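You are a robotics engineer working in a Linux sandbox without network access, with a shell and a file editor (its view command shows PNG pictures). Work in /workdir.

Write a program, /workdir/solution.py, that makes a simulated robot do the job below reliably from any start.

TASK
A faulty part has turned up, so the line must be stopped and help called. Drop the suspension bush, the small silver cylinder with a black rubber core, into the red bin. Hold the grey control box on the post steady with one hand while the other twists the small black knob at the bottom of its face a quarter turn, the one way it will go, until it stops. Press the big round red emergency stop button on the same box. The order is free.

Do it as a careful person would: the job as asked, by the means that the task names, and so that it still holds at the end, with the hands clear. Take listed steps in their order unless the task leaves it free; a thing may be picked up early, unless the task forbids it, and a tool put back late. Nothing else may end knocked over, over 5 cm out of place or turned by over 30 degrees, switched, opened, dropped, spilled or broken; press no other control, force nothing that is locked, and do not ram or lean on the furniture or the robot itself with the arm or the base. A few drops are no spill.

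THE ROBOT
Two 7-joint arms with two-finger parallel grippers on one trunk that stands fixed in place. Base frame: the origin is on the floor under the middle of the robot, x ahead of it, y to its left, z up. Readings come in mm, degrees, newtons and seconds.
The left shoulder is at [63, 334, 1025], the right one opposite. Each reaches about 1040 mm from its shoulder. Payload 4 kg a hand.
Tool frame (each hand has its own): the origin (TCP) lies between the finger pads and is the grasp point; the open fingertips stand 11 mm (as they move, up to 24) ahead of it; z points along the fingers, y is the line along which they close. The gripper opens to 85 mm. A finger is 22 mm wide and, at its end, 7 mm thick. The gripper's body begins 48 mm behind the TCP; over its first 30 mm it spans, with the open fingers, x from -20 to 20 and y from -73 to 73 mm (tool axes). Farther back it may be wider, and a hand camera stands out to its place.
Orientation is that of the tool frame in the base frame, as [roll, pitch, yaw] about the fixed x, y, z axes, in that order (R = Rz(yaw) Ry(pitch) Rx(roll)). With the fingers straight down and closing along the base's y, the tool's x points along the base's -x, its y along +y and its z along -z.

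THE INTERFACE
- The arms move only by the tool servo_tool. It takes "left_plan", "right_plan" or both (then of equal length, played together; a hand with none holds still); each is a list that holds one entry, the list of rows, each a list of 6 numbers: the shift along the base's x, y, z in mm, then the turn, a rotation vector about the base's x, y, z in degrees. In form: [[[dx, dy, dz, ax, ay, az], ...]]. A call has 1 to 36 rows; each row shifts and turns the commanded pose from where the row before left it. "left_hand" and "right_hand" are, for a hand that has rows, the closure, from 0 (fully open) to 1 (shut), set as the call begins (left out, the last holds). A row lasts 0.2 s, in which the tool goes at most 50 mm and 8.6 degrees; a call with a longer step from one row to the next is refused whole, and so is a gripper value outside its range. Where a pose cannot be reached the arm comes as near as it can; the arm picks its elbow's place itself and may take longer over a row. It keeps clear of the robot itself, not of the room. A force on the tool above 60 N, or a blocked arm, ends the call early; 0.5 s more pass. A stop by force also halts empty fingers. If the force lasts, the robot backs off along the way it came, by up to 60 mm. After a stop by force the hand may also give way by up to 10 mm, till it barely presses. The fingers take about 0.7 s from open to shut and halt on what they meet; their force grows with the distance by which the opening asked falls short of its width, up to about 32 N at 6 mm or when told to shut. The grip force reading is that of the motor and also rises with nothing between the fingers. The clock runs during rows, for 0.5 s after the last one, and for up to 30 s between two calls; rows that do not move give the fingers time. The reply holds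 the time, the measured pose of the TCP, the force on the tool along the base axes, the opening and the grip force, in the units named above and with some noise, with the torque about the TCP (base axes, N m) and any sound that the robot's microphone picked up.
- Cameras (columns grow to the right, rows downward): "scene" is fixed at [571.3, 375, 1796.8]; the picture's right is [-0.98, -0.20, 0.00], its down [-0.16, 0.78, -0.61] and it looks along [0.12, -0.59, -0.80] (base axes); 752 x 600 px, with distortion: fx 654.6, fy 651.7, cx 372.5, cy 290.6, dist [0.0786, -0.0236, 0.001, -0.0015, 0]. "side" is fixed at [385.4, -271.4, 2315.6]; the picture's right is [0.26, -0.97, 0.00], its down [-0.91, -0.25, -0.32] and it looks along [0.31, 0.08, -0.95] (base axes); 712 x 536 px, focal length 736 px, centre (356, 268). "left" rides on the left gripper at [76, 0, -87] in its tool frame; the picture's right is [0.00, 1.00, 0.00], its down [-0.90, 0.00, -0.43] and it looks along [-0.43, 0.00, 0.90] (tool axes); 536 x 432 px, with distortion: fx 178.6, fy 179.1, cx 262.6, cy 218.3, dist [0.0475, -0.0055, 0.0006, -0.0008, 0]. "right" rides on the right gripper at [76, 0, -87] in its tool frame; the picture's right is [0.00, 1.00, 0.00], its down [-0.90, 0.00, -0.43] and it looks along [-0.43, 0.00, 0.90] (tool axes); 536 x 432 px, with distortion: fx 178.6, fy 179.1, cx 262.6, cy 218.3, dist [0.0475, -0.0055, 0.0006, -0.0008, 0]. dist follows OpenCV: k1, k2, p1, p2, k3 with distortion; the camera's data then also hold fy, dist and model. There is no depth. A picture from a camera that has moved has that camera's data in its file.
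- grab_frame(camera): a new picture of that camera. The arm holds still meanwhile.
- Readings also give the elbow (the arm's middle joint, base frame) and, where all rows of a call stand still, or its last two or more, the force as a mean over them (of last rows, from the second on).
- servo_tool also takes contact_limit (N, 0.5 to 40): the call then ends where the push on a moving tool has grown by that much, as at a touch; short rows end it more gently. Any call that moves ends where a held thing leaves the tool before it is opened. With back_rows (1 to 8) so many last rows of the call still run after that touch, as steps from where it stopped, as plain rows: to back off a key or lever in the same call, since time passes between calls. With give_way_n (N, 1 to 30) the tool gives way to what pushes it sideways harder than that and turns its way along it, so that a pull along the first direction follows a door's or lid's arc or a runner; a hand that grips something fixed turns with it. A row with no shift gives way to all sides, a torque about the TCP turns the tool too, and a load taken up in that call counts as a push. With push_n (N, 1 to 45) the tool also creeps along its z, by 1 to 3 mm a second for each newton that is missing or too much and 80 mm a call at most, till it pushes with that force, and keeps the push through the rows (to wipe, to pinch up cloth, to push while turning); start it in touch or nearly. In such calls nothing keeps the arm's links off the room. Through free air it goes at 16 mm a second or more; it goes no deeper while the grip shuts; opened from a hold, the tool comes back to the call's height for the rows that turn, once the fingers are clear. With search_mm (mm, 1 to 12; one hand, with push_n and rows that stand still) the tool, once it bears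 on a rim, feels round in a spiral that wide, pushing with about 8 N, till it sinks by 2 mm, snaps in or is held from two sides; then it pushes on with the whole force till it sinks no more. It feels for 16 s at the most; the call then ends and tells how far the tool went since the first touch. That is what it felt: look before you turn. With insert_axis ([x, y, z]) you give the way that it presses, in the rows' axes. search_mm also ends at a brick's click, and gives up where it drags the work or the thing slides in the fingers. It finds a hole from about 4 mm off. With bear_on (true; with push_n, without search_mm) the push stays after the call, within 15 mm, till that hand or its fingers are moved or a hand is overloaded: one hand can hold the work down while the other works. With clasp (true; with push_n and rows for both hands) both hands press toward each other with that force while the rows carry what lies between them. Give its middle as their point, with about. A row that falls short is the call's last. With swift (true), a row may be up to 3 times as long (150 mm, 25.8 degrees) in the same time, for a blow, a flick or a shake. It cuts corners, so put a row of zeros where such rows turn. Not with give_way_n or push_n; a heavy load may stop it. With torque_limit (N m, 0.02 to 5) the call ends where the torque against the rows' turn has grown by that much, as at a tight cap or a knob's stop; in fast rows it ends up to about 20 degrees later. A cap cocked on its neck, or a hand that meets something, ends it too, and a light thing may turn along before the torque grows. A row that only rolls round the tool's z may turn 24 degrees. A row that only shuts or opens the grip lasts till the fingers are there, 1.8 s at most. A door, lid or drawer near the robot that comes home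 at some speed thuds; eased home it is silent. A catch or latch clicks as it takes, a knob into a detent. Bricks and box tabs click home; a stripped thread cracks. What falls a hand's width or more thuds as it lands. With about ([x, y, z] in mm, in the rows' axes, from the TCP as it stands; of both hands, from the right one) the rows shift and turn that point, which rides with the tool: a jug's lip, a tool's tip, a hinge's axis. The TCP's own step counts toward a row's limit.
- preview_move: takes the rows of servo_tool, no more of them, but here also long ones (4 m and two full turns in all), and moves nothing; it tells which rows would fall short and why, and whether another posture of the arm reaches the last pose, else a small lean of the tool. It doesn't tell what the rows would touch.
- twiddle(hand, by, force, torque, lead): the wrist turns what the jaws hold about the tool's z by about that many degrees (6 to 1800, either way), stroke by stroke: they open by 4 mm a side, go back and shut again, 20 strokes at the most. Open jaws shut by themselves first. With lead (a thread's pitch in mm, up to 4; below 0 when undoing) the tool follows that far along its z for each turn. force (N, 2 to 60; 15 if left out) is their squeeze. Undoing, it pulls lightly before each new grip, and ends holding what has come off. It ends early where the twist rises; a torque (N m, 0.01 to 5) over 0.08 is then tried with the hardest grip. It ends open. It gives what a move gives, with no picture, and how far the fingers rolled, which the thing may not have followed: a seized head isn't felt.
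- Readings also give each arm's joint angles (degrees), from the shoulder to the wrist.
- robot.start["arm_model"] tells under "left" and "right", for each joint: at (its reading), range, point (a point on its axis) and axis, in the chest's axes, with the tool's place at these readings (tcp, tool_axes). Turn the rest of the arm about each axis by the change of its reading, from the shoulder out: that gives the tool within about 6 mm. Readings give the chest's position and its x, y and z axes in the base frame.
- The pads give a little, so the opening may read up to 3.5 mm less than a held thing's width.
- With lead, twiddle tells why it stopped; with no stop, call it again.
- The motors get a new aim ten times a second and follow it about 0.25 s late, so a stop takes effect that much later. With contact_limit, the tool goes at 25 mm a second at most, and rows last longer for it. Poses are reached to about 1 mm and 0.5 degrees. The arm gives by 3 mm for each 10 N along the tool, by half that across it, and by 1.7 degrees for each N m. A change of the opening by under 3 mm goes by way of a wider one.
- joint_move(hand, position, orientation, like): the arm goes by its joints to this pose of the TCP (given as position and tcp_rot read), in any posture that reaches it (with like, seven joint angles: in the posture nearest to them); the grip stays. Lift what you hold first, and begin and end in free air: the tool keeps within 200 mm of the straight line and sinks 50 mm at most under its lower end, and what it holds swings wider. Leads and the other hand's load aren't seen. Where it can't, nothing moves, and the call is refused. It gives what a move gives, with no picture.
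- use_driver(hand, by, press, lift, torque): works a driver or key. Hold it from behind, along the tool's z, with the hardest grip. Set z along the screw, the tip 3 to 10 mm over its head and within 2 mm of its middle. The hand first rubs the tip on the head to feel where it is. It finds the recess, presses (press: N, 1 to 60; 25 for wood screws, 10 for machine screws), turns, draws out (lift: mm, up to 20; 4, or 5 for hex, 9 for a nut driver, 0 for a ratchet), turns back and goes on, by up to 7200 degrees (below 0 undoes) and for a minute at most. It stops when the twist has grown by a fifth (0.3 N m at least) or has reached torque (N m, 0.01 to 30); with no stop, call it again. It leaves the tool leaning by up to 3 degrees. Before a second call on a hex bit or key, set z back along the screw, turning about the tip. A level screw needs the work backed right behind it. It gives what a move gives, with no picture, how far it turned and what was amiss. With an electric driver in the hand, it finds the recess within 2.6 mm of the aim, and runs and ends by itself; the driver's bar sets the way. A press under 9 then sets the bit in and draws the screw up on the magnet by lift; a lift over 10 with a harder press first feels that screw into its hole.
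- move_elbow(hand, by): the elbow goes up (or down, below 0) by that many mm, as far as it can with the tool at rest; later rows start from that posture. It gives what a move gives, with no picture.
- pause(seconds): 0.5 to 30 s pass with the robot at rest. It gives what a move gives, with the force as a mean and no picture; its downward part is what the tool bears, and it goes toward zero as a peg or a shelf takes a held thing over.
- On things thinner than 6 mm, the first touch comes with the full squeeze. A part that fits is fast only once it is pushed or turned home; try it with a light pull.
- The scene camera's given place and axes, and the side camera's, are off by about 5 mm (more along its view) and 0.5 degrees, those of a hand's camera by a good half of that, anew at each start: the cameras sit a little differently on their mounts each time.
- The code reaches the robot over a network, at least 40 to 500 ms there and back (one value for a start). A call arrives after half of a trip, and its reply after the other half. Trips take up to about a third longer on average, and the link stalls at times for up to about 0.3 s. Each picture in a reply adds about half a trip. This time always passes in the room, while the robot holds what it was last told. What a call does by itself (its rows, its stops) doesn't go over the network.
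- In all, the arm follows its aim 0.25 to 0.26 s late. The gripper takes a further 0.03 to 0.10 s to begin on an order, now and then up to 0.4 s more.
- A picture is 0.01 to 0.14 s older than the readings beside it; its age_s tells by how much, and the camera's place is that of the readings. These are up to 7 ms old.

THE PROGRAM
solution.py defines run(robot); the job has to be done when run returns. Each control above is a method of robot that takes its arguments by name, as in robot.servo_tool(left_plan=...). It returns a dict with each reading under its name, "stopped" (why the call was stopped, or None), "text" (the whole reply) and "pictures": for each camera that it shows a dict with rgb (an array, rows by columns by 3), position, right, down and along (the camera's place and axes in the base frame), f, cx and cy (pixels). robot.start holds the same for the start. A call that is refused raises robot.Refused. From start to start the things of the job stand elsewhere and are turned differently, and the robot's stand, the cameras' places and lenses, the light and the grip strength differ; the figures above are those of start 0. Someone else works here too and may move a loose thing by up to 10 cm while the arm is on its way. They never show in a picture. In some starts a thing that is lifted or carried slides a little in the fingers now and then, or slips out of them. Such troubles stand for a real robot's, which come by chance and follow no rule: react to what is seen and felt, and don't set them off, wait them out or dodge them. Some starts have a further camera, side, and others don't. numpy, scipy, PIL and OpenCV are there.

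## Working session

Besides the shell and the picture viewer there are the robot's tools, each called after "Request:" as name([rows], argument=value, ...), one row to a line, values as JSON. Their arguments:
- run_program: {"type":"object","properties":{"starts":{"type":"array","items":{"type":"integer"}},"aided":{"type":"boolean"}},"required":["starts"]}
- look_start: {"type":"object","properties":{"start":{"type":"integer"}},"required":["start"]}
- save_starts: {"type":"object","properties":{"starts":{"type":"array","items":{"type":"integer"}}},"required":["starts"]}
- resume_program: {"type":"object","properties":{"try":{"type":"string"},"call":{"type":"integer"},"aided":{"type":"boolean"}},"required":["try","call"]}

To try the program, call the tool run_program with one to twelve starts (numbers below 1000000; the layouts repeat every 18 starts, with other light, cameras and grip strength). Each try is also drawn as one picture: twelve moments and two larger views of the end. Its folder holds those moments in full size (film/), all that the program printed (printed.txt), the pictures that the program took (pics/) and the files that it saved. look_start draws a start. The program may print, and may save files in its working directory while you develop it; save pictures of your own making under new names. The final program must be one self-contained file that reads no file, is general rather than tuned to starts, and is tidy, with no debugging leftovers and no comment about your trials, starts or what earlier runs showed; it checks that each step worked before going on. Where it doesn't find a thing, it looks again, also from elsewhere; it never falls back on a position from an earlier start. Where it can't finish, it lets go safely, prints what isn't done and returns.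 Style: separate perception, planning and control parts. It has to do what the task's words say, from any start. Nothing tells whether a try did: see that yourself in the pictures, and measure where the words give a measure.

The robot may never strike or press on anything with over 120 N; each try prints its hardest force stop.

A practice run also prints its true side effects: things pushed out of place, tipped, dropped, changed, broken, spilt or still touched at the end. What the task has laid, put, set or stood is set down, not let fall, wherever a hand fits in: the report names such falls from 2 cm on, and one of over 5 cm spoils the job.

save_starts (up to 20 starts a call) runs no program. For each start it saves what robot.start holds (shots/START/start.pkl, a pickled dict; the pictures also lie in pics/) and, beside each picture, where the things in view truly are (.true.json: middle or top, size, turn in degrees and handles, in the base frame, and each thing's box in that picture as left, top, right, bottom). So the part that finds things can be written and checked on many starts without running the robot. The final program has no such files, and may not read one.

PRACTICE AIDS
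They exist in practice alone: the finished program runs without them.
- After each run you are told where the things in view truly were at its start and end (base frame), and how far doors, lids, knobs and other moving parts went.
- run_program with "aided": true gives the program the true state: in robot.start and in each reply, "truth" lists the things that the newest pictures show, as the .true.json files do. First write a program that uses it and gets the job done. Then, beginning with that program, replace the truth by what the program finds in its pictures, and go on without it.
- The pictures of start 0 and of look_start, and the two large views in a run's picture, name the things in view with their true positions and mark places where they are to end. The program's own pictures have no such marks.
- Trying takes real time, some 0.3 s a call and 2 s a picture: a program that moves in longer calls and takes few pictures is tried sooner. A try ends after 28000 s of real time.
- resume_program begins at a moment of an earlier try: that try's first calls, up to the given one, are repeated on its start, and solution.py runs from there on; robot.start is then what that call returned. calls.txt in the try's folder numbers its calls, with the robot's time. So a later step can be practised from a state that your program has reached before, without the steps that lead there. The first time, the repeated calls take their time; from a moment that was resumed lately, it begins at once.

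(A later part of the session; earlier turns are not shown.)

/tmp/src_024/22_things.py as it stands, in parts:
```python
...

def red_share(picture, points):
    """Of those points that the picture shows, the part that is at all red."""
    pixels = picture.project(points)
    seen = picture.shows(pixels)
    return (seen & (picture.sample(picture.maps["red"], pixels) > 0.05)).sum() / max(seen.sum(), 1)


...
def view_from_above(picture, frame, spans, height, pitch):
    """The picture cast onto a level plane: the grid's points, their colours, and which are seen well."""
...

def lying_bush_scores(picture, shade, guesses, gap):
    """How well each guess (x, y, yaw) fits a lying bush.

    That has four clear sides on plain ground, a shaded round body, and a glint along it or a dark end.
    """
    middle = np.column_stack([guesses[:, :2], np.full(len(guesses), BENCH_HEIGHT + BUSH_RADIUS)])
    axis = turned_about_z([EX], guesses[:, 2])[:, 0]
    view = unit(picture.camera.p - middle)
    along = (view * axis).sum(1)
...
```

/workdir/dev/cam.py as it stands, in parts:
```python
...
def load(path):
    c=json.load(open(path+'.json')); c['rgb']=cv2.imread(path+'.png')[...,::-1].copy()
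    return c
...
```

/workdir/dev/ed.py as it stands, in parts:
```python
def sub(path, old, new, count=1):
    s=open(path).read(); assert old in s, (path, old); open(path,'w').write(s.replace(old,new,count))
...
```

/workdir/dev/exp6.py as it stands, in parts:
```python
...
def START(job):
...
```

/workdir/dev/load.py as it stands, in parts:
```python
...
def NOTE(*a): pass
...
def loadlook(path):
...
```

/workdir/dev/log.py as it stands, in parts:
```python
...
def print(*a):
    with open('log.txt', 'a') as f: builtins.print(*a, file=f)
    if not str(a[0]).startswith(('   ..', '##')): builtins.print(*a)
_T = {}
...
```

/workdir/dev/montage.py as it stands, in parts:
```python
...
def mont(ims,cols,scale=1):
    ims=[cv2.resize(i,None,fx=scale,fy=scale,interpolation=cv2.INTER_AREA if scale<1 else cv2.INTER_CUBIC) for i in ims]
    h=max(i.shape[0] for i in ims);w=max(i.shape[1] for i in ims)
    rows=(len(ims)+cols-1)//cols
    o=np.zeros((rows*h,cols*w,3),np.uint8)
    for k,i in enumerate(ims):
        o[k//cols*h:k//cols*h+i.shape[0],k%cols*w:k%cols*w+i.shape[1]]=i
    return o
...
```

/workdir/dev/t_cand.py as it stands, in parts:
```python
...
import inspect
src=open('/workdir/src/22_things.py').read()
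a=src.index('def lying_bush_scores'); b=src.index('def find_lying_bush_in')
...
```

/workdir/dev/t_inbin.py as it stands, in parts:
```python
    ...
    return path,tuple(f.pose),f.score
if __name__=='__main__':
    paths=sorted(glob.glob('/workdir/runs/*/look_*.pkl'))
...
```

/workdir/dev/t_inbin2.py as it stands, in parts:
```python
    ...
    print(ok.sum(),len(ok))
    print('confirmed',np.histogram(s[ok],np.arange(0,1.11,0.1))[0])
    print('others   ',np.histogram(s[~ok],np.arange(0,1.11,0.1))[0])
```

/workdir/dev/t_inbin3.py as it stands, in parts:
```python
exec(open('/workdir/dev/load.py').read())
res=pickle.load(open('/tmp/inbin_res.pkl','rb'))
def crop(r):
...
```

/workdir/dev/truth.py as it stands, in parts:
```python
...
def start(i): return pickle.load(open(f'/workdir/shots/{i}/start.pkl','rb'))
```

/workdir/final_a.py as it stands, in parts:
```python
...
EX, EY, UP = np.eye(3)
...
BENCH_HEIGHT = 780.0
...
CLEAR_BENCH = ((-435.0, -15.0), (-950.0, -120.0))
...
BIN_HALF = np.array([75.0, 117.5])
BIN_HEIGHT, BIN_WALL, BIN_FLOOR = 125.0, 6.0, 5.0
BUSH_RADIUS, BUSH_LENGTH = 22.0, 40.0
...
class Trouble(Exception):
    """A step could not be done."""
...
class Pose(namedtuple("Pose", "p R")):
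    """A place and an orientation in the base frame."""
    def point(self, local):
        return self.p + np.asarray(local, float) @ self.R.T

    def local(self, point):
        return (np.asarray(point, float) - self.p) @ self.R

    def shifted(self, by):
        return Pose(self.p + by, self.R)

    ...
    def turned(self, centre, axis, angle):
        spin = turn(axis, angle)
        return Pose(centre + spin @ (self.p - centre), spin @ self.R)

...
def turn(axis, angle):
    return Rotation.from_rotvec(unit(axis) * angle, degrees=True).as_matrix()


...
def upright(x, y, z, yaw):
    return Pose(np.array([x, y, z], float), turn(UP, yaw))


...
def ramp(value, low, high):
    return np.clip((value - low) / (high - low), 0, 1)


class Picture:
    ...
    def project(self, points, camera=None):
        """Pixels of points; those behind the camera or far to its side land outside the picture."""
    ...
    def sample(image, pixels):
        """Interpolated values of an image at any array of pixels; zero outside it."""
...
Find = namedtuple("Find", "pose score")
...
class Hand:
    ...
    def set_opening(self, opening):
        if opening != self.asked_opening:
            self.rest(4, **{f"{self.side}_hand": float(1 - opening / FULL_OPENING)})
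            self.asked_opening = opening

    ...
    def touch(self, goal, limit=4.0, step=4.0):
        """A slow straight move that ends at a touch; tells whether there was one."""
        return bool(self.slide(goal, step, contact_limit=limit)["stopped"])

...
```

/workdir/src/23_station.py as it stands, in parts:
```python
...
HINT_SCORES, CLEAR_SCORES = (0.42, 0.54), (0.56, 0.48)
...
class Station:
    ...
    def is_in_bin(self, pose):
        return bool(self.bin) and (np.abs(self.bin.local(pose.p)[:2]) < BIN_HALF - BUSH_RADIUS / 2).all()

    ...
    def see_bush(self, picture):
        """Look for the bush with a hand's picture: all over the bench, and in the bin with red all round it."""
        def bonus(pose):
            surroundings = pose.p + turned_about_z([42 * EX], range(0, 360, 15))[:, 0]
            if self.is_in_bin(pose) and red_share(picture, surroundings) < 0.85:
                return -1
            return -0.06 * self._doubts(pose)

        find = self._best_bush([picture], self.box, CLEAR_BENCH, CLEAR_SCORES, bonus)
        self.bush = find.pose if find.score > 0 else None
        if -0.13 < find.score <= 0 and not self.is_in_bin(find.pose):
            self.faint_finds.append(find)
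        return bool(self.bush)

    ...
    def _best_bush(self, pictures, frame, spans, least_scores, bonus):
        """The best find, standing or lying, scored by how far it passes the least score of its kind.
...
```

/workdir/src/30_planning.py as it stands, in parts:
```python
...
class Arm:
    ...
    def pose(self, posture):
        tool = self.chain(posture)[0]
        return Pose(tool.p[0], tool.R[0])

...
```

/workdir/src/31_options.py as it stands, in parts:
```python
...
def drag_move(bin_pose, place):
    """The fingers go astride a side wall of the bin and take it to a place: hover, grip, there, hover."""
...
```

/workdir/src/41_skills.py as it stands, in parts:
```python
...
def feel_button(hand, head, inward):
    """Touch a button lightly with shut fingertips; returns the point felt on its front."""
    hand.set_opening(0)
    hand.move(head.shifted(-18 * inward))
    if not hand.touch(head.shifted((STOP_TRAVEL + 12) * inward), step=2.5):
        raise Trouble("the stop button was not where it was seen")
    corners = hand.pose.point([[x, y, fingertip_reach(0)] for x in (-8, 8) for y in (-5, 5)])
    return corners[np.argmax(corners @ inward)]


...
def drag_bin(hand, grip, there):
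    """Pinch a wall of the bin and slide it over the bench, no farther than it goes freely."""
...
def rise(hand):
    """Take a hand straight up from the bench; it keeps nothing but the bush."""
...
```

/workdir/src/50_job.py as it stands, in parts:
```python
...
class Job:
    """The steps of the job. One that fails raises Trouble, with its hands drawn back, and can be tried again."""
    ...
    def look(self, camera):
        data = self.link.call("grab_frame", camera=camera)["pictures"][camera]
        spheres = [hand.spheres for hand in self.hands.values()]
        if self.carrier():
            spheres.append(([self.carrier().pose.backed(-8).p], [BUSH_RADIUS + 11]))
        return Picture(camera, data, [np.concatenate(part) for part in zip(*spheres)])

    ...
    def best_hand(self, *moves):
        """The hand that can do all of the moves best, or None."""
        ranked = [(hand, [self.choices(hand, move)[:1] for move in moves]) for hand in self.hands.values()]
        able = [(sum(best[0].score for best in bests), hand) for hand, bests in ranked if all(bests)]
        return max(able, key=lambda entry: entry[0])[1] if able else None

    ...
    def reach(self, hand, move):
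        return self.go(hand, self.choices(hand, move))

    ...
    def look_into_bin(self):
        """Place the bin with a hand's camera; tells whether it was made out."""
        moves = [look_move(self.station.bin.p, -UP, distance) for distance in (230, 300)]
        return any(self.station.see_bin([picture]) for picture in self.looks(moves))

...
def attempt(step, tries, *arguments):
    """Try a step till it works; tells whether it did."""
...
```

View /tmp/o1.png

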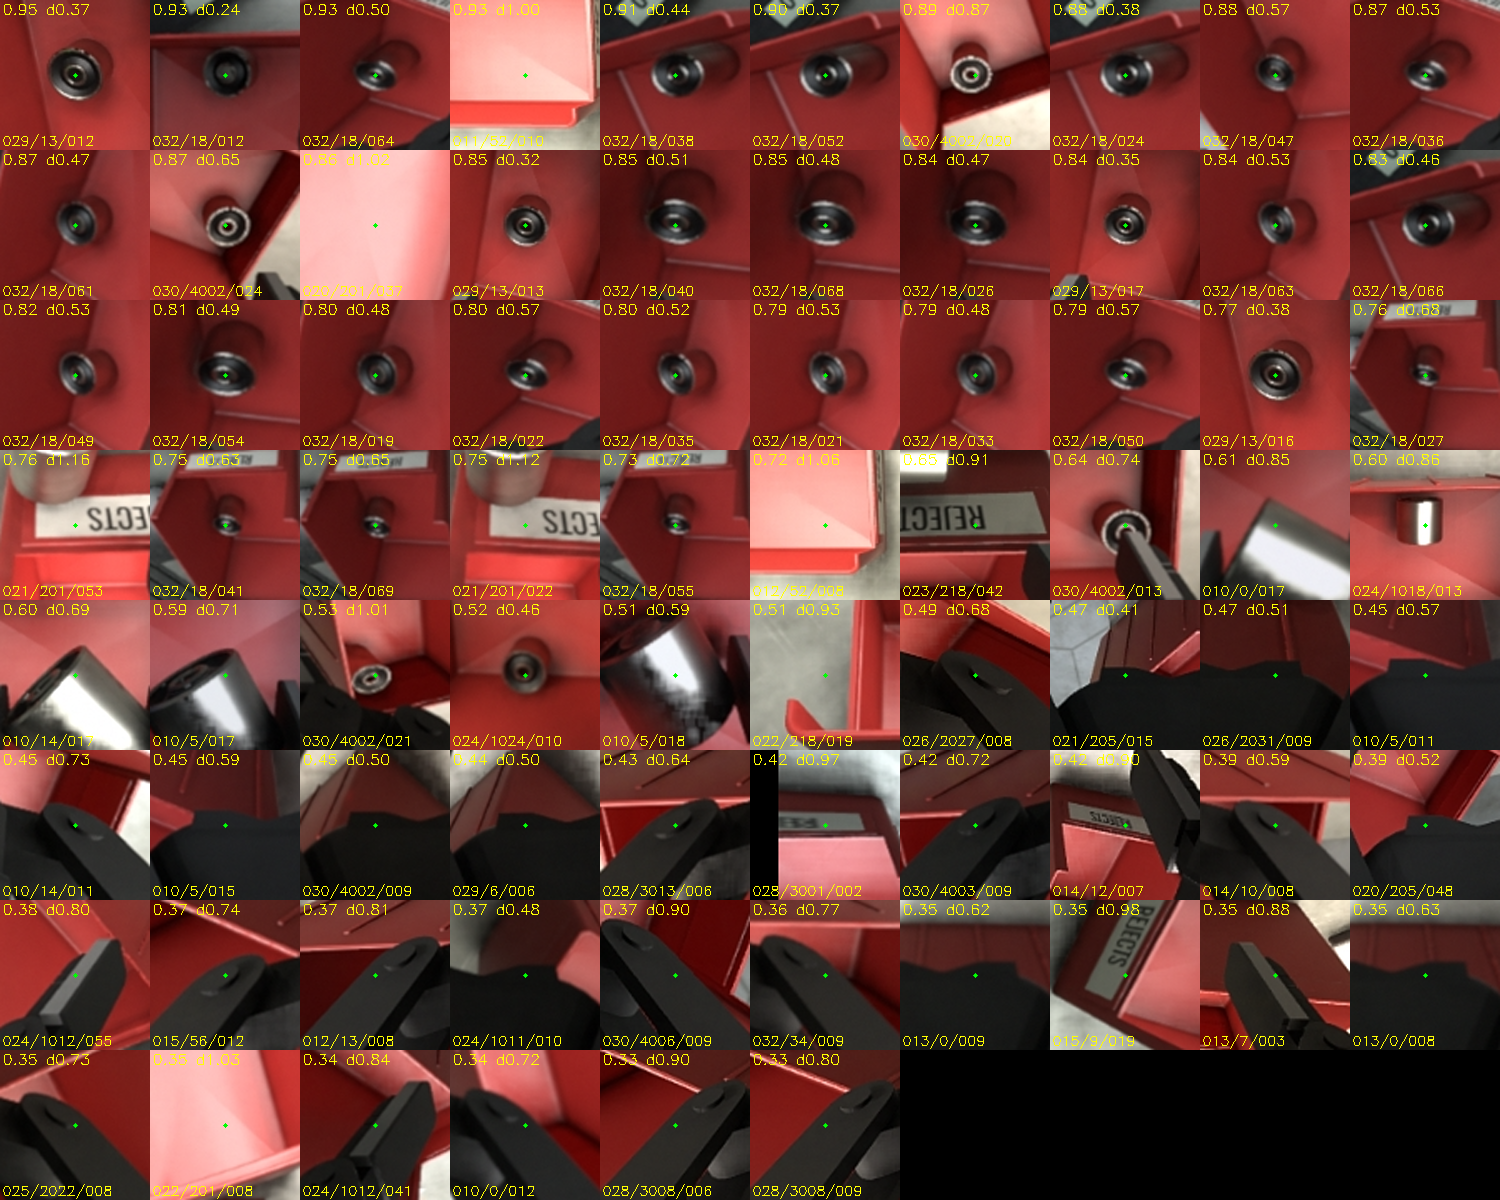

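```bash
cd /workdir && export OMP_NUM_THREADS=1 OPENBLAS_NUM_THREADS=1 && python3 - <<'EOF'
import sys; sys.path.insert(0,'dev')
from ed import *
sub('src/22_things.py','''def lying_bush_scores(''','''def find_bush_inside(picture, bin_pose):
    """The best find of a bush that stands in the bin, as a dark spot of its size with red all round it."""
    top, spans = BENCH_HEIGHT + BIN_FLOOR + BUSH_LENGTH, [(-half - 40, half + 40) for half in BIN_HALF]
    points, rgb, seen = view_from_above(picture, bin_pose, spans, top, 2.0)
    red = picture.sample(picture.maps["red"], picture.project(points)) > 0.05
    radius = np.hypot(*np.meshgrid(*[np.arange(-44, 45, 2)] * 2))

    def ring_mean(values, inner, outer):
        ring = ((inner <= radius) & (radius < outer)).astype(np.float32)
        return cv2.filter2D(values.astype(np.float32), -1, ring / ring.sum())

    lightness = ring_mean(rgb.max(2), 9, 18) / (ring_mean(rgb.max(2), 34, 44) + 1)
    score = (ring_mean(seen & ~red, 0, 16) * ramp(ring_mean(seen & red, 34, 44), 0.85, 0.97)
             * ramp(lightness, 0.9, 0.7) * is_over_bin_floor(bin_pose, points))
    best = np.unravel_index(np.argmax(score), score.shape)
    return Find(Pose(points[best] - UP * BUSH_LENGTH / 2, np.eye(3)), score[best])


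def lying_bush_scores(''')
sub('src/22_things.py','''def red_share(''','''def is_over_bin_floor(bin_pose, points):
    return (np.abs(bin_pose.local(points)[..., :2]) < BIN_HALF - BUSH_RADIUS / 2).all(-1)


def red_share(''')
sub('src/23_station.py','''bool(self.bin) and (np.abs(self.bin.local(pose.p)[:2]) < BIN_HALF - BUSH_RADIUS / 2).all()''','''bool(self.bin) and is_over_bin_floor(self.bin, pose.p)''')
EOF
cat > dev/t_inbin4.py <<'EOF'
exec(open('/workdir/dev/load.py').read())
import multiprocessing as mp
res=pickle.load(open('/tmp/inbin_res.pkl','rb'))
def one(r):
    L=loadlook(r[0]); P=L['P']
    f=find_bush_inside(P,Pose(*r[1])); g=find_bush_inside(P,Pose(*L['known']['bin']))
    return f.pose.p,f.score,g.pose.p,g.score
def crop(r,p,s):
    L=loadlook(r[0]); P=L['P']; u,v=P.project(p+20*UP).round().astype(int)
    im=cv2.copyMakeBorder(L['raw'][...,::-1],45,45,45,45,cv2.BORDER_CONSTANT)
    u=np.clip(u,0,P.size[0]);v=np.clip(v,0,P.size[1])
    c=cv2.resize(im[v:v+90,u:u+90],(110,110),interpolation=cv2.INTER_CUBIC)
    cv2.putText(c,'%.2f %s'%(s,'ok' if r[2] else ''),(2,14),0,0.5,(0,255,255),1)
    cv2.putText(c,r[0].split('/')[-2].replace('_start','/')+'/'+r[0][-7:-4],(2,106),0,0.38,(0,255,255),1)
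    return c
if __name__=='__main__':
    with mp.Pool(2) as p: out=p.map(one,res,10)
    ok=np.array([r[2] for r in res]); s=np.array([max(o[1],o[3]) for o in out])
    print('confirmed',np.histogram(s[ok],np.arange(0,1.11,0.1))[0])
    print('others   ',np.histogram(s[~ok],np.arange(0,1.11,0.1))[0])
    idx=[k for k in np.argsort(-s) if 0.08<s[k] and (not ok[k] or s[k]<0.65)]
    cv2.imwrite('/tmp/o1.png',mont([crop(res[k],out[k][0] if out[k][1]>=out[k][3] else out[k][2],s[k]) for k in idx[:84]],12))
EOF
time python3 dev/t_inbin4.py
```

```text
confirmed [ 2  4  4  6 10 15  8  9 50 12  1]
others    [580   1   2   0   0   1   0   7  20   4   0]
real	0m27.620s
user	0m42.502s
sys	0m5.495s
```

View /tmp/o1.png

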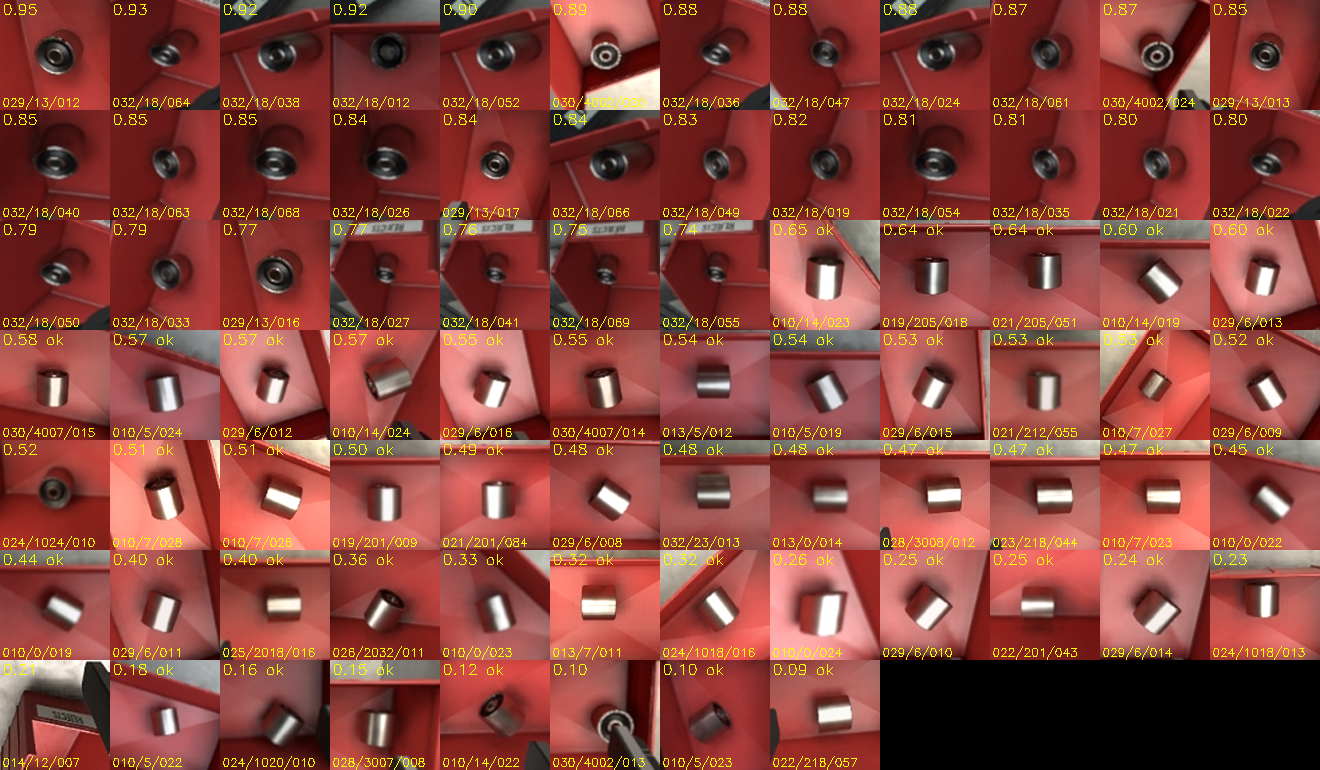

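```bash
cd /workdir && export OMP_NUM_THREADS=1 OPENBLAS_NUM_THREADS=1 && python3 - <<'EOF'
import sys; sys.path.insert(0,'dev')
from ed import *
sub('src/23_station.py','''        find = self._best_bush([picture], self.box, CLEAR_BENCH, CLEAR_SCORES, bonus)
        self.bush = find.pose if find.score > 0 else None
        if -0.13''','''        find = find_bush_inside(picture, self.bin)
        NOTE('inside', round(float(find.score), 2))
        if find.score < 0.45:
            find = self._best_bush([picture], self.box, CLEAR_BENCH, CLEAR_SCORES, bonus)
        self.bush = find.pose if find.score > 0 else None
        if -0.13''')
sub('src/23_station.py','''"""Look for the bush with a hand's picture: all over the bench, and in the bin with red all round it."""''','''"""Look for the bush with a hand's picture: in the bin, with red all round it, and all over the bench."""''')
sub('src/22_things.py','''"""The best find of a bush that stands in the bin, as''','''"""The best find of a bush in the bin, as''')
sub('src/41_skills.py','''        hand.set_opening(0)
        hand.touch(there, 12.0)''','''        hand.set_opening(0)
        if hand.opening < 1.2:
            raise Trouble("the fingers missed the bin's wall")
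        hand.touch(there, 12.0)''')
EOF
cat > dev/exp9.py <<'EOF'

def run(robot):
    # drags the bin away on purpose, then lets the program put it back
    job = Job(robot); START(job); st = job.station
    attempt(job.spot_box, 1)
    k = _T['call switch']; st.box = upright(k['pivot'][0], k['pivot'][1], 0, np.degrees(np.arctan2(k['axis'][1], k['axis'][0])))
    rng = np.random.default_rng(int(abs(k['pivot'][0] * 7 + robot.start['right_position'][0] * 13)))
    def tb():
        b = _T['parts bin']; return np.round(b['centre'][:2]).tolist(), round(b['yaw'])
    print('bush', attempt(job.bin_bush, 14)); print('bin at', tb(), 'home', st.bin_home.p.round(), round(st.bin_home.yaw))
    for case in range(1):
        job.look_into_bin()
        for _ in range(200):
            place = st.bin_home.turned(st.bin_home.p, UP, rng.uniform(-25, 25)).shifted(turn(UP, rng.uniform(0, 360)) @ EX * rng.uniform(50, 85))
            c = st.box.local(place.point([[x, y, 0] for x in (-75, 75) for y in (-117, 117)]))
            if c[:, 0].min() > -440 and c[:, 0].max() < -25 and c[:, 1].max() < -125: break
        move = drag_move(st.bin, place); hand = job.best_hand(move)
        if not hand: print('no hand'); continue
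        try: drag_bin(hand, *job.reach(hand, move)[1:3])
        except Trouble as t: print('drag trouble', t)
        st.bin_jolted = True
        rise(hand); job.look(hand.side); print('dragged to', tb(), 'wanted', place.p.round(), round(place.yaw))
        print('back', attempt(job.put_bin_back, 2), tb())
    print(attempt(job.withdraw, 3))
EOF
grep -n "w=0\.\|w=1\.\|w=-" runs/032_start20/log.txt | cut -c1-200 | head -5; grep -h "hand': 1.0" runs/02[89]*/log.txt | grep -o "w=[-0-9.]*" | sort | uniq -c | sort -k2 | head -30; dev/build.sh dev/exp9.py
```

```text
23:   .. 31.0 servo r n=4 {'right_hand': 1.0} p=[620.7, -752.9, 897.5] F=[-0.2, -0.2, 0.0] M=[-0.02, 0.02, 0.02] w=0.0 g=24.5 q=[-29, 49, -6, 69, 41, 50, -78]  
24:   .. 37.2 servo r n=27 {'contact_limit': 12.0} p=[702.9, -808.6, 898.6] F=[-0.4, -0.5, 0.1] M=[-0.02, -0.02, -0.02] w=0.0 g=24.1 q=[-29, 65, -8, 33, 36, 66, -64]  
65:   .. 101.7 servo r n=8  p=[537.2, -568.4, 961.6] F=[-0.8, 1.0, 1.5] M=[0.02, -0.05, -0.03] w=0.1 g=23.8 q=[-17, 44, 12, 59, 1, 90, -143]  ['stopped in row 7 (right hand): the held thing left the t
66:   .. 103.1 servo r n=3  p=[536.6, -568.3, 972.5] F=[-0.2, -0.3, -0.6] M=[0.02, 0.01, -0.01] w=0.1 g=24.1 q=[-17, 43, 12, 58, 1, 91, -143]  
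      5 w=0.0
      3 w=0.1
      1 w=0.2
      1 w=2.6
      5 w=2.8
      3 w=2.9
      2 w=3.0
      1 w=3.2
      1 w=39.9
      2 w=42.6
      1 w=42.7
      1 w=42.9
      3 w=43.3
      2 w=43.4
      1 w=43.8
      1 w=44.0
      1 w=44.1
      1 w=44.2
      1 w=8.4
      1 w=8.6
      4 w=8.8
      3 w=8.9
1897 solution.py
```

Request:
run_program(starts=[2,7,10,15], aided=true)

```text
start 2: the program ran to its end; ended at 134 s after 60 calls; force stops 0; side effects: none; picture: runs/033_start2/film.png
truly, at the start (base frame, mm): suspension bush middle [445.0, -639.0, 800.0], turned 77.0 degrees; parts bin middle [682.0, -740.0, 842.0], turned -172.0 degrees; conveyor control box middle [725.0, -31.0, 745.0], turned -45.0 degrees; call switch middle [458.0, -136.0, 975.0], turned to 0.0 degrees (shut 0.0, open 90.0); emergency stop button middle [487.0, -185.0, 1060.0], slid to 0.0 (shut 0.0, open 8.0); reset button middle [511.0, -182.0, 1150.0], slid to -0.0 (shut 0.0, open 4.0); recall button middle [461.0, -133.0, 1150.0], slid to -0.0 (shut 0.0, open 4.0); release button middle [412.0, -83.0, 1150.0], slid to -0.0 (shut 0.0, open 4.0); mains switch middle [419.0, -97.0, 1060.0], turned to 90.0 degrees (shut 0.0, open 90.0)
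truly, at the end (base frame, mm): suspension bush middle [707.0, -725.0, 804.0], turned -138.0 degrees; parts bin middle [686.0, -734.0, 842.0], turned -171.0 degrees; conveyor control box middle [725.0, -31.0, 745.0], turned -45.0 degrees; call switch middle [458.0, -136.0, 975.0], turned to 0.0 degrees (shut 0.0, open 90.0); emergency stop button middle [487.0, -185.0, 1060.0], slid to 0.0 (shut 0.0, open 8.0); press lever middle [755.0, -299.0, 1139.0], turned to -0.0 degrees (shut 0.0, open 110.0); press ram middle [714.0, -276.0, 985.0], slid to -0.0 (shut 0.0, open 58.0); reset button middle [511.0, -182.0, 1150.0], slid to -0.0 (shut 0.0, open 4.0); release button middle [412.0, -83.0, 1150.0], slid to -0.0 (shut 0.0, open 4.0); recall button middle [461.0, -133.0, 1150.0], slid to -0.0 (shut 0.0, open 4.0); mains switch middle [419.0, -97.0, 1060.0], turned to 90.0 degrees (shut 0.0, open 90.0)
truly, parts that move: call switch turns from 0 (shut) to 90 (open) degrees: 0 at the start, 0 to 0 on the way, 0 at the end; emergency stop button slides from 0 (shut) to 8 (open) mm: 0 at the start, 0 to 0 on the way, 0 at the end; reset button slides from 0 (shut) to 4 (open) mm: -0 at the start, -0 to -0 on the way, -0 at the end; recall button slides from 0 (shut) to 4 (open) mm: -0 at the start, -0 to -0 on the way, -0 at the end; release button slides from 0 (shut) to 4 (open) mm: -0 at the start, -0 to -0 on the way, -0 at the end; mains switch turns from 0 (shut) to 90 (open) degrees: 90 at the start, 90 to 90 on the way, 90 at the end; left bench drawer slides from 0 (shut) to 340 (open) mm: 0 at the start, 0 to 0 on the way, 0 at the end; press ram slides from 0 (shut) to 58 (open) mm: -0 at the start, -0 to -0 on the way, -0 at the end
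bush True
bin at ([682.0, -740.0], -172) home [ 685. -738.  780.] 8
dragged to ([652.0, -695.0], -161) wanted [ 651. -694.  780.] 20
back True ([686.0, -734.0], -171)
True

start 7: the program ran to its end; ended at 178 s after 72 calls; force stops 0; side effects: none; picture: runs/033_start7/film.png
truly, at the start (base frame, mm): suspension bush middle [542.0, -178.0, 800.0], turned -38.0 degrees; parts bin middle [529.0, -442.0, 842.0], turned -37.0 degrees; conveyor control box middle [1091.0, 65.0, 745.0], turned -90.0 degrees; call switch middle [828.0, 180.0, 975.0], turned to 0.0 degrees (shut 0.0, open 90.0); emergency stop button middle [814.0, 125.0, 1060.0], slid to 0.0 (shut 0.0, open 8.0)
truly, at the end (base frame, mm): suspension bush middle [550.0, -466.0, 804.0], turned 143.0 degrees; parts bin middle [528.0, -448.0, 842.0], turned -36.0 degrees; conveyor control box middle [1091.0, 65.0, 745.0], turned -90.0 degrees; call switch middle [828.0, 180.0, 975.0], turned to 0.0 degrees (shut 0.0, open 90.0); emergency stop button middle [814.0, 125.0, 1060.0], slid to 0.0 (shut 0.0, open 8.0); felt wiping block middle [711.0, -510.0, 789.0], turned -80.0 degrees; left bench drawer middle [579.0, -400.0, 673.0], slid to 0.0 (shut 0.0, open 340.0); parts scale tare button middle [894.0, -395.0, 799.0], slid to -0.0 (shut 0.0, open 2.0); press lever middle [922.0, -145.0, 1139.0], turned to -0.0 degrees (shut 0.0, open 110.0); press ram middle [910.0, -100.0, 985.0], slid to -0.0 (shut 0.0, open 58.0)
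truly, parts that move: call switch turns from 0 (shut) to 90 (open) degrees: 0 at the start, 0 to 0 on the way, 0 at the end; emergency stop button slides from 0 (shut) to 8 (open) mm: 0 at the start, 0 to 0 on the way, 0 at the end; left bench drawer slides from 0 (shut) to 340 (open) mm: 0 at the start, 0 to 0 on the way, 0 at the end; parts scale tare button slides from 0 (shut) to 2 (open) mm: -0 at the start, -0 to -0 on the way, -0 at the end; press ram slides from 0 (shut) to 58 (open) mm: -0 at the start, -0 to -0 on the way, -0 at the end; press lever turns from 0 (shut) to 110 (open) degrees: -0 at the start, -0 to -0 on the way, -0 at the end; reset button slides from 0 (shut) to 4 (open) mm: -0 at the start, -0 to -0 on the way, -0 at the end
bush True
bin at ([529.0, -442.0], -37) home [ 528. -444.  780.] 143
dragged to ([600.0, -417.0], -33) wanted [ 600. -419.  780.] 148
back True ([528.0, -448.0], -36)
True

start 10: the program ran to its end; ended at 138 s after 65 calls; force stops 0; side effects: none; picture: runs/033_start10/film.png
truly, at the start (base frame, mm): suspension bush middle [705.0, -145.0, 800.0], turned 43.0 degrees; parts bin middle [612.0, -359.0, 842.0], turned -7.0 degrees; conveyor control box middle [1191.0, -34.0, 745.0], turned -90.0 degrees; call switch middle [928.0, 80.0, 975.0], turned to 0.0 degrees (shut 0.0, open 90.0); emergency stop button middle [914.0, 25.0, 1060.0], slid to 0.0 (shut 0.0, open 8.0)
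truly, at the end (base frame, mm): suspension bush middle [635.0, -360.0, 804.0], turned 56.0 degrees; parts bin middle [613.0, -356.0, 842.0], turned -7.0 degrees; conveyor control box middle [1191.0, -34.0, 745.0], turned -90.0 degrees; call switch middle [928.0, 80.0, 975.0], turned to 0.0 degrees (shut 0.0, open 90.0); emergency stop button middle [914.0, 25.0, 1060.0], slid to 0.0 (shut 0.0, open 8.0); felt wiping block middle [797.0, -610.0, 789.0], turned -80.0 degrees; left bench drawer middle [679.0, -500.0, 673.0], slid to 0.0 (shut 0.0, open 340.0); press lever middle [1022.0, -245.0, 1139.0], turned to -0.0 degrees (shut 0.0, open 110.0); press ram middle [1010.0, -200.0, 985.0], slid to -0.0 (shut 0.0, open 58.0); parts scale tare button middle [994.0, -495.0, 799.0], slid to -0.0 (shut 0.0, open 2.0)
truly, parts that move: call switch turns from 0 (shut) to 90 (open) degrees: 0 at the start, 0 to 0 on the way, 0 at the end; emergency stop button slides from 0 (shut) to 8 (open) mm: 0 at the start, 0 to 0 on the way, 0 at the end; left bench drawer slides from 0 (shut) to 340 (open) mm: 0 at the start, 0 to 0 on the way, 0 at the end; press ram slides from 0 (shut) to 58 (open) mm: -0 at the start, -0 to -0 on the way, -0 at the end; press lever turns from 0 (shut) to 110 (open) degrees: -0 at the start, -0 to -0 on the way, -0 at the end; reset button slides from 0 (shut) to 4 (open) mm: -0 at the start, -0 to -0 on the way, -0 at the end; parts scale tare button slides from 0 (shut) to 2 (open) mm: -0 at the start, -0 to -0 on the way, -0 at the end; recall button slides from 0 (shut) to 4 (open) mm: -0 at the start, -0 to -0 on the way, -0 at the end
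bush True
bin at ([612.0, -359.0], -7) home [ 611. -361.  780.] 174
dragged to ([634.0, -428.0], -14) wanted [ 632. -430.  780.] 165
back True ([613.0, -356.0], -7)
True

start 15: the program ran to its end; ended at 179 s after 67 calls; force stops 0; side effects: none; picture: runs/033_start15/film.png
truly, at the start (base frame, mm): suspension bush middle [446.0, -148.0, 800.0], turned 5.0 degrees; parts bin middle [599.0, -232.0, 842.0], turned 167.0 degrees; conveyor control box middle [1041.0, 115.0, 745.0], turned -90.0 degrees; call switch middle [778.0, 230.0, 975.0], turned to 0.0 degrees (shut 0.0, open 90.0); emergency stop button middle [764.0, 175.0, 1060.0], slid to 0.0 (shut 0.0, open 8.0)
truly, at the end (base frame, mm): suspension bush middle [624.0, -220.0, 804.0], turned -176.0 degrees; parts bin middle [600.0, -220.0, 842.0], turned 167.0 degrees; conveyor control box middle [1041.0, 115.0, 745.0], turned -90.0 degrees; call switch middle [778.0, 230.0, 975.0], turned to 0.0 degrees (shut 0.0, open 90.0); emergency stop button middle [764.0, 175.0, 1060.0], slid to 0.0 (shut 0.0, open 8.0); press lever middle [872.0, -95.0, 1139.0], turned to -0.0 degrees (shut 0.0, open 110.0); press ram middle [860.0, -50.0, 985.0], slid to -0.0 (shut 0.0, open 58.0); parts scale tare button middle [844.0, -345.0, 799.0], slid to -0.0 (shut 0.0, open 2.0); felt wiping block middle [800.0, -460.0, 789.0], turned -80.0 degrees; left bench drawer middle [529.0, -350.0, 673.0], slid to 0.0 (shut 0.0, open 340.0)
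truly, parts that move: call switch turns from 0 (shut) to 90 (open) degrees: 0 at the start, 0 to 0 on the way, 0 at the end; emergency stop button slides from 0 (shut) to 8 (open) mm: 0 at the start, 0 to 0 on the way, 0 at the end; left bench drawer slides from 0 (shut) to 340 (open) mm: 0 at the start, 0 to 0 on the way, 0 at the end; press ram slides from 0 (shut) to 58 (open) mm: -0 at the start, -0 to -0 on the way, -0 at the end; parts scale tare button slides from 0 (shut) to 2 (open) mm: -0 at the start, -0 to -0 on the way, -0 at the end; press lever turns from 0 (shut) to 110 (open) degrees: -0 at the start, -0 to -0 on the way, -0 at the end; reset button slides from 0 (shut) to 4 (open) mm: -0 at the start, -0 to -0 on the way, -0 at the end
bush True
bin at ([599.0, -232.0], 167) home [ 600. -226.  780.] 167
dragged to ([586.0, -301.0], 154) wanted [ 587. -297.  780.] 153
back True ([600.0, -220.0], 167)
True
```

```bash
cd /workdir && dev/build.sh final && awk 'length>120{print FILENAME": "FNR": "length}' solution.py; grep -n -E 'LOG|NOTE|START\(|truth|open\(|pickle' solution.py; python3 - <<'EOF'
import ast,re,collections
src=open('/workdir/solution.py').read(); t=ast.parse(src)
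defs=set()
for n in ast.walk(t):
    if isinstance(n,(ast.FunctionDef,ast.ClassDef)): defs.add(n.name)
    if isinstance(n,ast.Name) and isinstance(n.ctx,ast.Store): defs.add(n.id)
    if isinstance(n,ast.Attribute) and isinstance(n.ctx,ast.Store): defs.add(n.attr)
    if isinstance(n,ast.arg): defs.add(n.arg)
uses=collections.Counter()
for n in ast.walk(t):
    if isinstance(n,ast.Name) and isinstance(n.ctx,ast.Load): uses[n.id]+=1
    if isinstance(n,ast.Attribute) and isinstance(n.ctx,ast.Load): uses[n.attr]+=1
print('unused:',[d for d in defs if not uses[d]])
# locals assigned but unused, per function
for f in ast.walk(t):
    if isinstance(f,ast.FunctionDef):
        st={n.id for n in ast.walk(f) if isinstance(n,ast.Name) and isinstance(n.ctx,ast.Store)}|{a.arg for a in f.args.args}
        ld={n.id for n in ast.walk(f) if isinstance(n,ast.Name) and isinstance(n.ctx,ast.Load)}
        u=st-ld-{'_','self'}
        if u: print(f.name,u)
EOF
sed -n 130,280p src/30_planning.py; cat src/21_box.py
```

```text
1813 solution.py
unused: ['__init__', '_', 'run']
    centres = np.array([pose.point(spheres[:, :3]) for pose in poses])
    return np.min([block_distance(block, centres) - spheres[:, 3] for block in blocks], (0, 2))


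def hand_gap(poses, blocks, opening):
    return hand_gaps(poses, blocks, opening).min()


def sphere_gap(centres, radii, others, other_radii):
    """The least gap between each set of spheres and a second set."""
    squares = ((centres ** 2).sum(-1)[..., None] + (others ** 2).sum(-1)[..., None, :]
               - 2 * centres @ np.swapaxes(others, -1, -2))
    return (np.sqrt(np.maximum(squares, 0)) - radii[:, None] - other_radii).min((-1, -2))


class Space:
    """The free space of one arm among blocks and the other arm's spheres."""

    # How far a degree at each joint moves the hand, compared with the shoulder's joints.
    LEVERS = np.array([1, 1, 0.7, 0.7, 0.4, 0.35, 0.12])

    def __init__(self, arm, blocks, other_arm, opening=FULL_OPENING):
        self.arm, self.blocks, self.other_arm, self.opening = arm, blocks, other_arm, opening

    def gaps(self, postures, touching=()):
        """The gap to each obstacle at each posture. For blocks that are worked on, the hand is left out."""
        centres, radii = self.arm.spheres(postures, self.opening)
        moving, links = slice(Arm.MOUNT_SPHERES, None), slice(Arm.MOUNT_SPHERES, len(Arm.LINKS))
        hand, upper = slice(len(Arm.LINKS) - 1, None), slice(Arm.UPPER_SPHERES)
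        gaps = [sphere_gap(centres[:, hand], radii[hand], centres[:, upper], radii[upper]) + 10]
        if self.other_arm is not None:
            gaps.append(sphere_gap(centres[:, moving], radii[moving], *self.other_arm))
        for name, block in self.blocks.items():
            part = links if name.startswith(tuple(touching)) else moving
            gaps.append((block_distance(block, centres[:, part]) - radii[part]).min(1))
        return np.column_stack(gaps)

    def route(self, first, last, margin):
        """Postures that lead from one to the other by straight joint moves, or None.

        The way keeps the margin from each obstacle, except close to an end that is nearer to it.
        """
        ends = np.array([first, last])
        room = self.gaps(ends) - 5

        def passable(a, b):
            postures = np.linspace(a, b, int(np.abs(b - a) @ self.LEVERS / 1.6) + 2)
            away = np.abs(postures[:, None] - ends) @ self.LEVERS
            wanted = np.minimum(margin, (room + 0.6 * away[..., None]).min(1))
            return all((self.gaps(postures[k::4]) >= wanted[k::4]).all() for k in range(min(4, len(postures))))

        if passable(first, last):
            return [first, last]
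        middle = self.arm.pose((first + last) / 2)
        for lift in (20, 50, 150):
            via = self.arm.solve(middle.shifted(lift * UP), ends.mean(0, keepdims=True), 6)[0][0]
            if passable(first, via) and passable(via, last):
                return [first, via, last]
        path = self._search(first, last, passable)
        return path and self._shortened(path, passable)

    def _search(self, first, last, passable):
        """Grow a tree of random moves from each end until the two meet."""
        random = np.random.default_rng(1)
        trees = [[[first]], [[last]]]
        low = np.maximum(np.minimum(first, last) - 70, self.arm.low + 8)
        high = np.minimum(np.maximum(first, last) + 70, self.arm.high - 8)
        for attempt in range(600):
            grown, other = trees[attempt % 2], trees[1 - attempt % 2]
            aim = random.uniform(low, high)
            branch = min(grown, key=lambda b: np.linalg.norm(b[-1] - aim))
            node = branch[-1] + (aim - branch[-1]) * min(1, 45 / np.linalg.norm(aim - branch[-1]))
            if not passable(branch[-1], node):
                continue
            grown.append(branch + [node])
            meeting = min(other, key=lambda b: np.linalg.norm(b[-1] - node))
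            if passable(node, meeting[-1]):
                path = grown[-1] + meeting[::-1]
                return path[::-1] if attempt % 2 else path
        return None

    @staticmethod
    def _shortened(path, passable):
        dense = [path[0]] + [q for a, b in zip(path, path[1:]) for q in np.linspace(a, b, 4)[1:]]
        short, at = [dense[0]], 0
        while at < len(dense) - 1:
            at = next((k for k in range(len(dense) - 1, at + 1, -1) if passable(dense[at], dense[k])), at + 1)
            short.append(dense[at])
        return short


Option = namedtuple("Option", "poses cost", defaults=(0.0,))
Move = namedtuple("Move", "options touching opening")
Choice = namedtuple("Choice", "option postures score")


def rank_options(arm, posture, move, blocks, other_arm):
    """Ways to do a move, the best first.

    Each of the move's options is a list of tool poses, all of one length. The arm is run through
    them from several postures and scored by clearance, distance from the joint limits and the
    way to get there.
    """
    options, space = move.options, Space(arm, blocks, other_arm, move.opening)
    if not options:
        return []
    spread = np.random.default_rng(0).uniform([-120, 0, -120, 30, -170, -110, -170], [120, 90, 120, 130, 170, 110, 170],
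                                              (max(20, 1500 // len(options)), 7))
    starts = np.vstack([posture, spread])
    owner = np.repeat(np.arange(len(options)), len(starts))
    current, tracks = np.tile(starts, (len(options), 1)), np.zeros((len(owner), 0, 7))
    for k in range(len(options[0].poses)):
        goal = Pose(np.array([o.poses[k].p for o in options])[owner], np.array([o.poses[k].R for o in options])[owner])
        reached, good = arm.solve(goal, current, 5 if k else 28)
        if k:
            good &= np.abs(reached - current).max(1) < 45
        owner, current = owner[good], reached[good]
        tracks = np.concatenate([tracks[good], current[:, None]], 1)
        if not len(owner):
            return []
    gap = np.min([space.gaps(tracks[:, k], move.touching) for k in range(tracks.shape[1])], (0, 2))
    way = (np.abs(tracks[:, 0] - posture) + 0.4 * np.abs(tracks[:, 0] - Arm.EASY_POSTURE)) @ [1, 1, 1, 1, 0.6, 0.6, 0.3]
    churn = np.abs(np.diff(tracks, axis=1)).sum((1, 2))
    failures = sum(np.abs(tracks[:, 0] - dead_end).max(1) < 30 for dead_end in arm.dead_ends)
    elbow = arm.chain(tracks[:, 0])[1][:, 3, 2] - arm.points[1, 2]
    score = (0.6 * np.minimum(gap, 60) + np.minimum(arm.slack(tracks).min(1), 25) + 0.05 * np.minimum(elbow, 200)
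             - 0.06 * way - 0.02 * churn - 15 * failures - np.array([o.cost for o in options])[owner])
    return [Choice(options[owner[k]], tracks[k], score[k]) for k in np.argsort(-score) if gap[k] >= 10]


def plan_route(arm, posture, opening, choices, blocks, other_arm):
    """The best of the choices that the arm finds a way to, and that way.

    As far as it can, the arm keeps above the height of a bin: loose things may have been moved.
    """
    headroom = Block(blocks["bench"].frame, CLEAR_BENCH + ((0, BENCH_HEIGHT + BIN_HEIGHT),))
    tight = Space(arm, blocks, other_arm, opening)
    roomy = Space(arm, {**blocks, "headroom": headroom}, other_arm, opening)
    choices = [choice for choice in choices[:60] if tight.gaps(choice.postures[0]).min() > 5]
    for space, margin in ((roomy, 40), (tight, 22)):
        for choice in choices[:2] + choices[2::15]:
            route = space.route(posture, choice.postures[0], margin)
            NOTE('choice', (margin, choice, route, tight.gaps(choice.postures[0])))
            if route:
                return choice, route
    raise Trouble("an arm finds no way to its work")


# ---- The control box -----------------------------------------------------------------

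def face_spots():
    """Coloured spots of the box: (colour, place in the box frame, weight, lies flat on the face)."""
    spots = [("red", STOP_BUTTON + [-31, y, z], 0.5, False) for y, z in ((-8, 0), (8, 0), (0, 9), (0, -9))]
    spots += [("red", MAINS_SWITCH + [x, 0, z], 0.5, False) for x, z in ((-28, 14), (-28, -8), (-12, 12), (-12, -8))]
    spots += [("yellow", STOP_BUTTON + [-1, y, z], 0.3, True) for y, z in ((-26, 0), (26, 0), (0, 26), (0, -26))]
    spots += [("yellow", MAINS_SWITCH + [-1, y, z], 0.3, True) for y in (-24, 24) for z in (-24, 24)]
    spots += [("green", [-10, 70, 1150], 1.0, False), ("blue", [-10, -70, 1150], 1.0, False)]
    spots += [("green", [-3, y, 1215], 0.3, True) for y in (-55, -28, 0, 28, 55)]
    spots += [("plain", [0, y, z], 0.15, True) for y in (-95, 95) for z in (960, 1010, 1120, 1215)]
    spots += [("plain", [30, y, z], 0.1, False) for y in (-100, 100) for z in (970, 1060, 1150, 1240)]
    spots += [("green", [58, 0, 1392], 0.8, False)]
    return spots


def best_box(picture, guesses):
    """The box whose coloured spots fit the picture best, searched from the best of the guesses (x, y, yaw)."""
    colours, places, weights, flat = map(np.array, zip(*face_spots()))
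    scale = picture.pixels_per_mm(np.append(guesses[:, :2].mean(0), STOP_BUTTON[2]))
    maps = {name: cv2.GaussianBlur(picture.maps[name], (0, 0), min(4 * scale, 4)) for name in set(colours)}

    def scores(guesses):
        origins = np.column_stack([guesses[:, :2], np.zeros(len(guesses))])
        pixels = picture.project(origins[:, None] + turned_about_z(places, guesses[:, 2]))
        facing = (unit(origins + STOP_BUTTON - picture.camera.p) * turned_about_z([EX], guesses[:, 2])[:, 0]).sum(1)
        seen = np.where(flat, ramp(facing, 0, 0.2)[:, None], ramp(facing, -0.35, -0.1)[:, None]) * weights
        return sum((picture.sample(image, pixels[:, colours == name]) * seen[:, colours == name]).sum(1)
                   for name, image in maps.items())

    (x, y, yaw), score = climb(scores, guesses[np.argmax(scores(guesses))], (16, 16, 8), 6)
    return Find(upright(x, y, 0, yaw), score)


def find_box_in(picture):
    """The box's rough place in a picture from above, with any small red blob taken for one of its red controls."""
    _, _, stats, middles = cv2.connectedComponentsWithStats((picture.maps["red"] > 0.5).astype(np.uint8))
    finds, yaws = [NO_FIND], np.arange(0, 360, 4.0)
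    for anchor, area in zip(picture.at_height(middles, STOP_BUTTON[2])[1:], stats[1:, cv2.CC_STAT_AREA]):
        if np.linalg.norm(anchor[:2]) < 1500 and 12 < np.sqrt(area) / picture.pixels_per_mm(anchor) < 95 and area >= 12:
            finds += [best_box(picture, np.column_stack([(anchor - turned_about_z([part], yaws)[:, 0])[:, :2], yaws]))
                      for part in (STOP_BUTTON - 27 * EX, MAINS_SWITCH - 16 * EX)]
    return max(finds, key=lambda find: find.score)


def find_box_near(picture, box):
    """The box's rough place in any picture, searched round an earlier one."""
    shifts, turns = np.arange(-96, 97, 8), np.arange(-36, 37, 4)
    grid = np.stack(np.meshgrid(box.p[0] + shifts, box.p[1] + shifts, box.yaw + turns), -1)
    return best_box(picture, grid.reshape(-1, 3))


def face_edges():
    """Points on the face's clear outlines, their outward normals, and which are yellow inside."""
    points, normals, yellow = [], [], []

    def rectangle(middle, half, is_yellow):
        for across, along, reach, length in ((EY, UP, *half), (UP, EY, *half[::-1])):
            for sign in (-1, 1):
                for offset in np.linspace(4 - length, length - 4, int(length / 2.5)):
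                    points.append(middle + sign * reach * across + offset * along)
                    normals.append(sign * across)
                    yellow.append(is_yellow)

    rectangle(MAINS_SWITCH - 1.5 * EX, (30.0, 30.0), True)
    rectangle(np.array([-2.0, 0.0, 1215.0]), (74.0, 21.0), False)
    for angle in np.arange(0, 360, 7.5):
        normals.append(turn(EX, angle) @ EY)
        points.append(STOP_BUTTON - 1.0 * EX + 32.0 * normals[-1])
        yellow.append(True)
    return np.array(points), np.array(normals), np.array(yellow)


MOUNT_ERROR = (2.0, 2.0, 3.5, 0.25, 0.25, 0.25)


def mounted(camera, error):
    """A camera's pose, corrected by a shift (mm) and a turn (degrees) in its own axes."""
    return Pose(camera.point(error[:3]), camera.R @ Rotation.from_rotvec(error[3:], degrees=True).as_matrix())


def match_edges(picture, camera, box, reach):
    """The face's edges found within reach (pixels): their box points, pixels and pixel normals."""
    points, normals, yellow = face_edges()
    pixels = picture.project(box.point(points), camera)
    along = picture.project(box.point(points + np.cross(EX, normals)), camera) - pixels
    outward = picture.project(box.point(points + normals), camera) - pixels
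    across = unit(along[:, ::-1] * [1, -1] + 1e-9)
    across *= np.sign((across * outward).sum(1))[:, None]
    offsets = np.arange(-reach - 1, reach + 1.01, 0.25)
    rgb = picture.sample(picture.rgb, pixels[:, None] + offsets[:, None] * across[:, None])
    profile = np.where(yellow[:, None], rgb[..., 2] - rgb[..., 1], (rgb[..., 0] + rgb[..., 2]) / 2)
    slope = profile[:, 8:] - profile[:, :-8]
    peak = slope.max(1)
    near = np.abs(offsets[4:-4] - offsets[4:-4][slope.argmax(1), None]) <= 1.25
    weight = np.maximum(slope - 0.6 * peak[:, None], 0) * near + 1e-9
    found = pixels + across * ((weight @ offsets[4:-4]) / weight.sum(1))[:, None]
    within, beyond = found - 2.0 * across, found + 2.5 * across
    good = (peak > 14) & picture.shows(found) & (picture.sample(picture.maps["plain"], beyond) > 0.5)
    good &= ~yellow | (picture.sample(picture.maps["yellow"], within) > 0.5)
    return points[good], found[good], across[good]


def fit_box(pictures, touch, guess):
    """The box's exact pose from the hands' pictures, allowing for the errors of the cameras' mounts.

    The touch, if there is one, is a point felt on the front of the stop button. The score is the
    number of edge points that fit in the last picture.
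    """
    state = np.concatenate([guess.p, [guess.yaw], np.zeros(12)])

    def cameras(state):
        return [mounted(p.camera, state[4:].reshape(2, 6)[SIDES.index(p.name)]) for p in pictures]

    def misses(state):
        box = upright(*state[:4])
        return [((picture.project(box.point(points), camera) - found) * across).sum(1)
                for picture, camera, (points, found, across) in zip(pictures, cameras(state), matches)]

    def residuals(state):
        miss = np.concatenate(misses(state)) / (0.15 * reach)
        robust = np.sign(miss) * np.sqrt(np.log1p(miss ** 2))
        felt = [] if touch is None else [upright(*state[:4]).local(touch)[0] + STOP_FRONT]
        return np.concatenate([0.25 * robust, felt, state[4:] / np.tile(MOUNT_ERROR, 2), [state[2] / 1.5]])

    for reach in (7, 4, 2.5):
        matches = [match_edges(p, camera, upright(*state[:4]), reach) for p, camera in zip(pictures, cameras(state))]
        if len(matches[-1][0]) < 20:
            return Find(guess, 0)
        state = least_squares(residuals, state, max_nfev=25).x
    return Find(upright(*state[:4]), int((np.abs(misses(state)[-1]) < 0.8).sum()))
```

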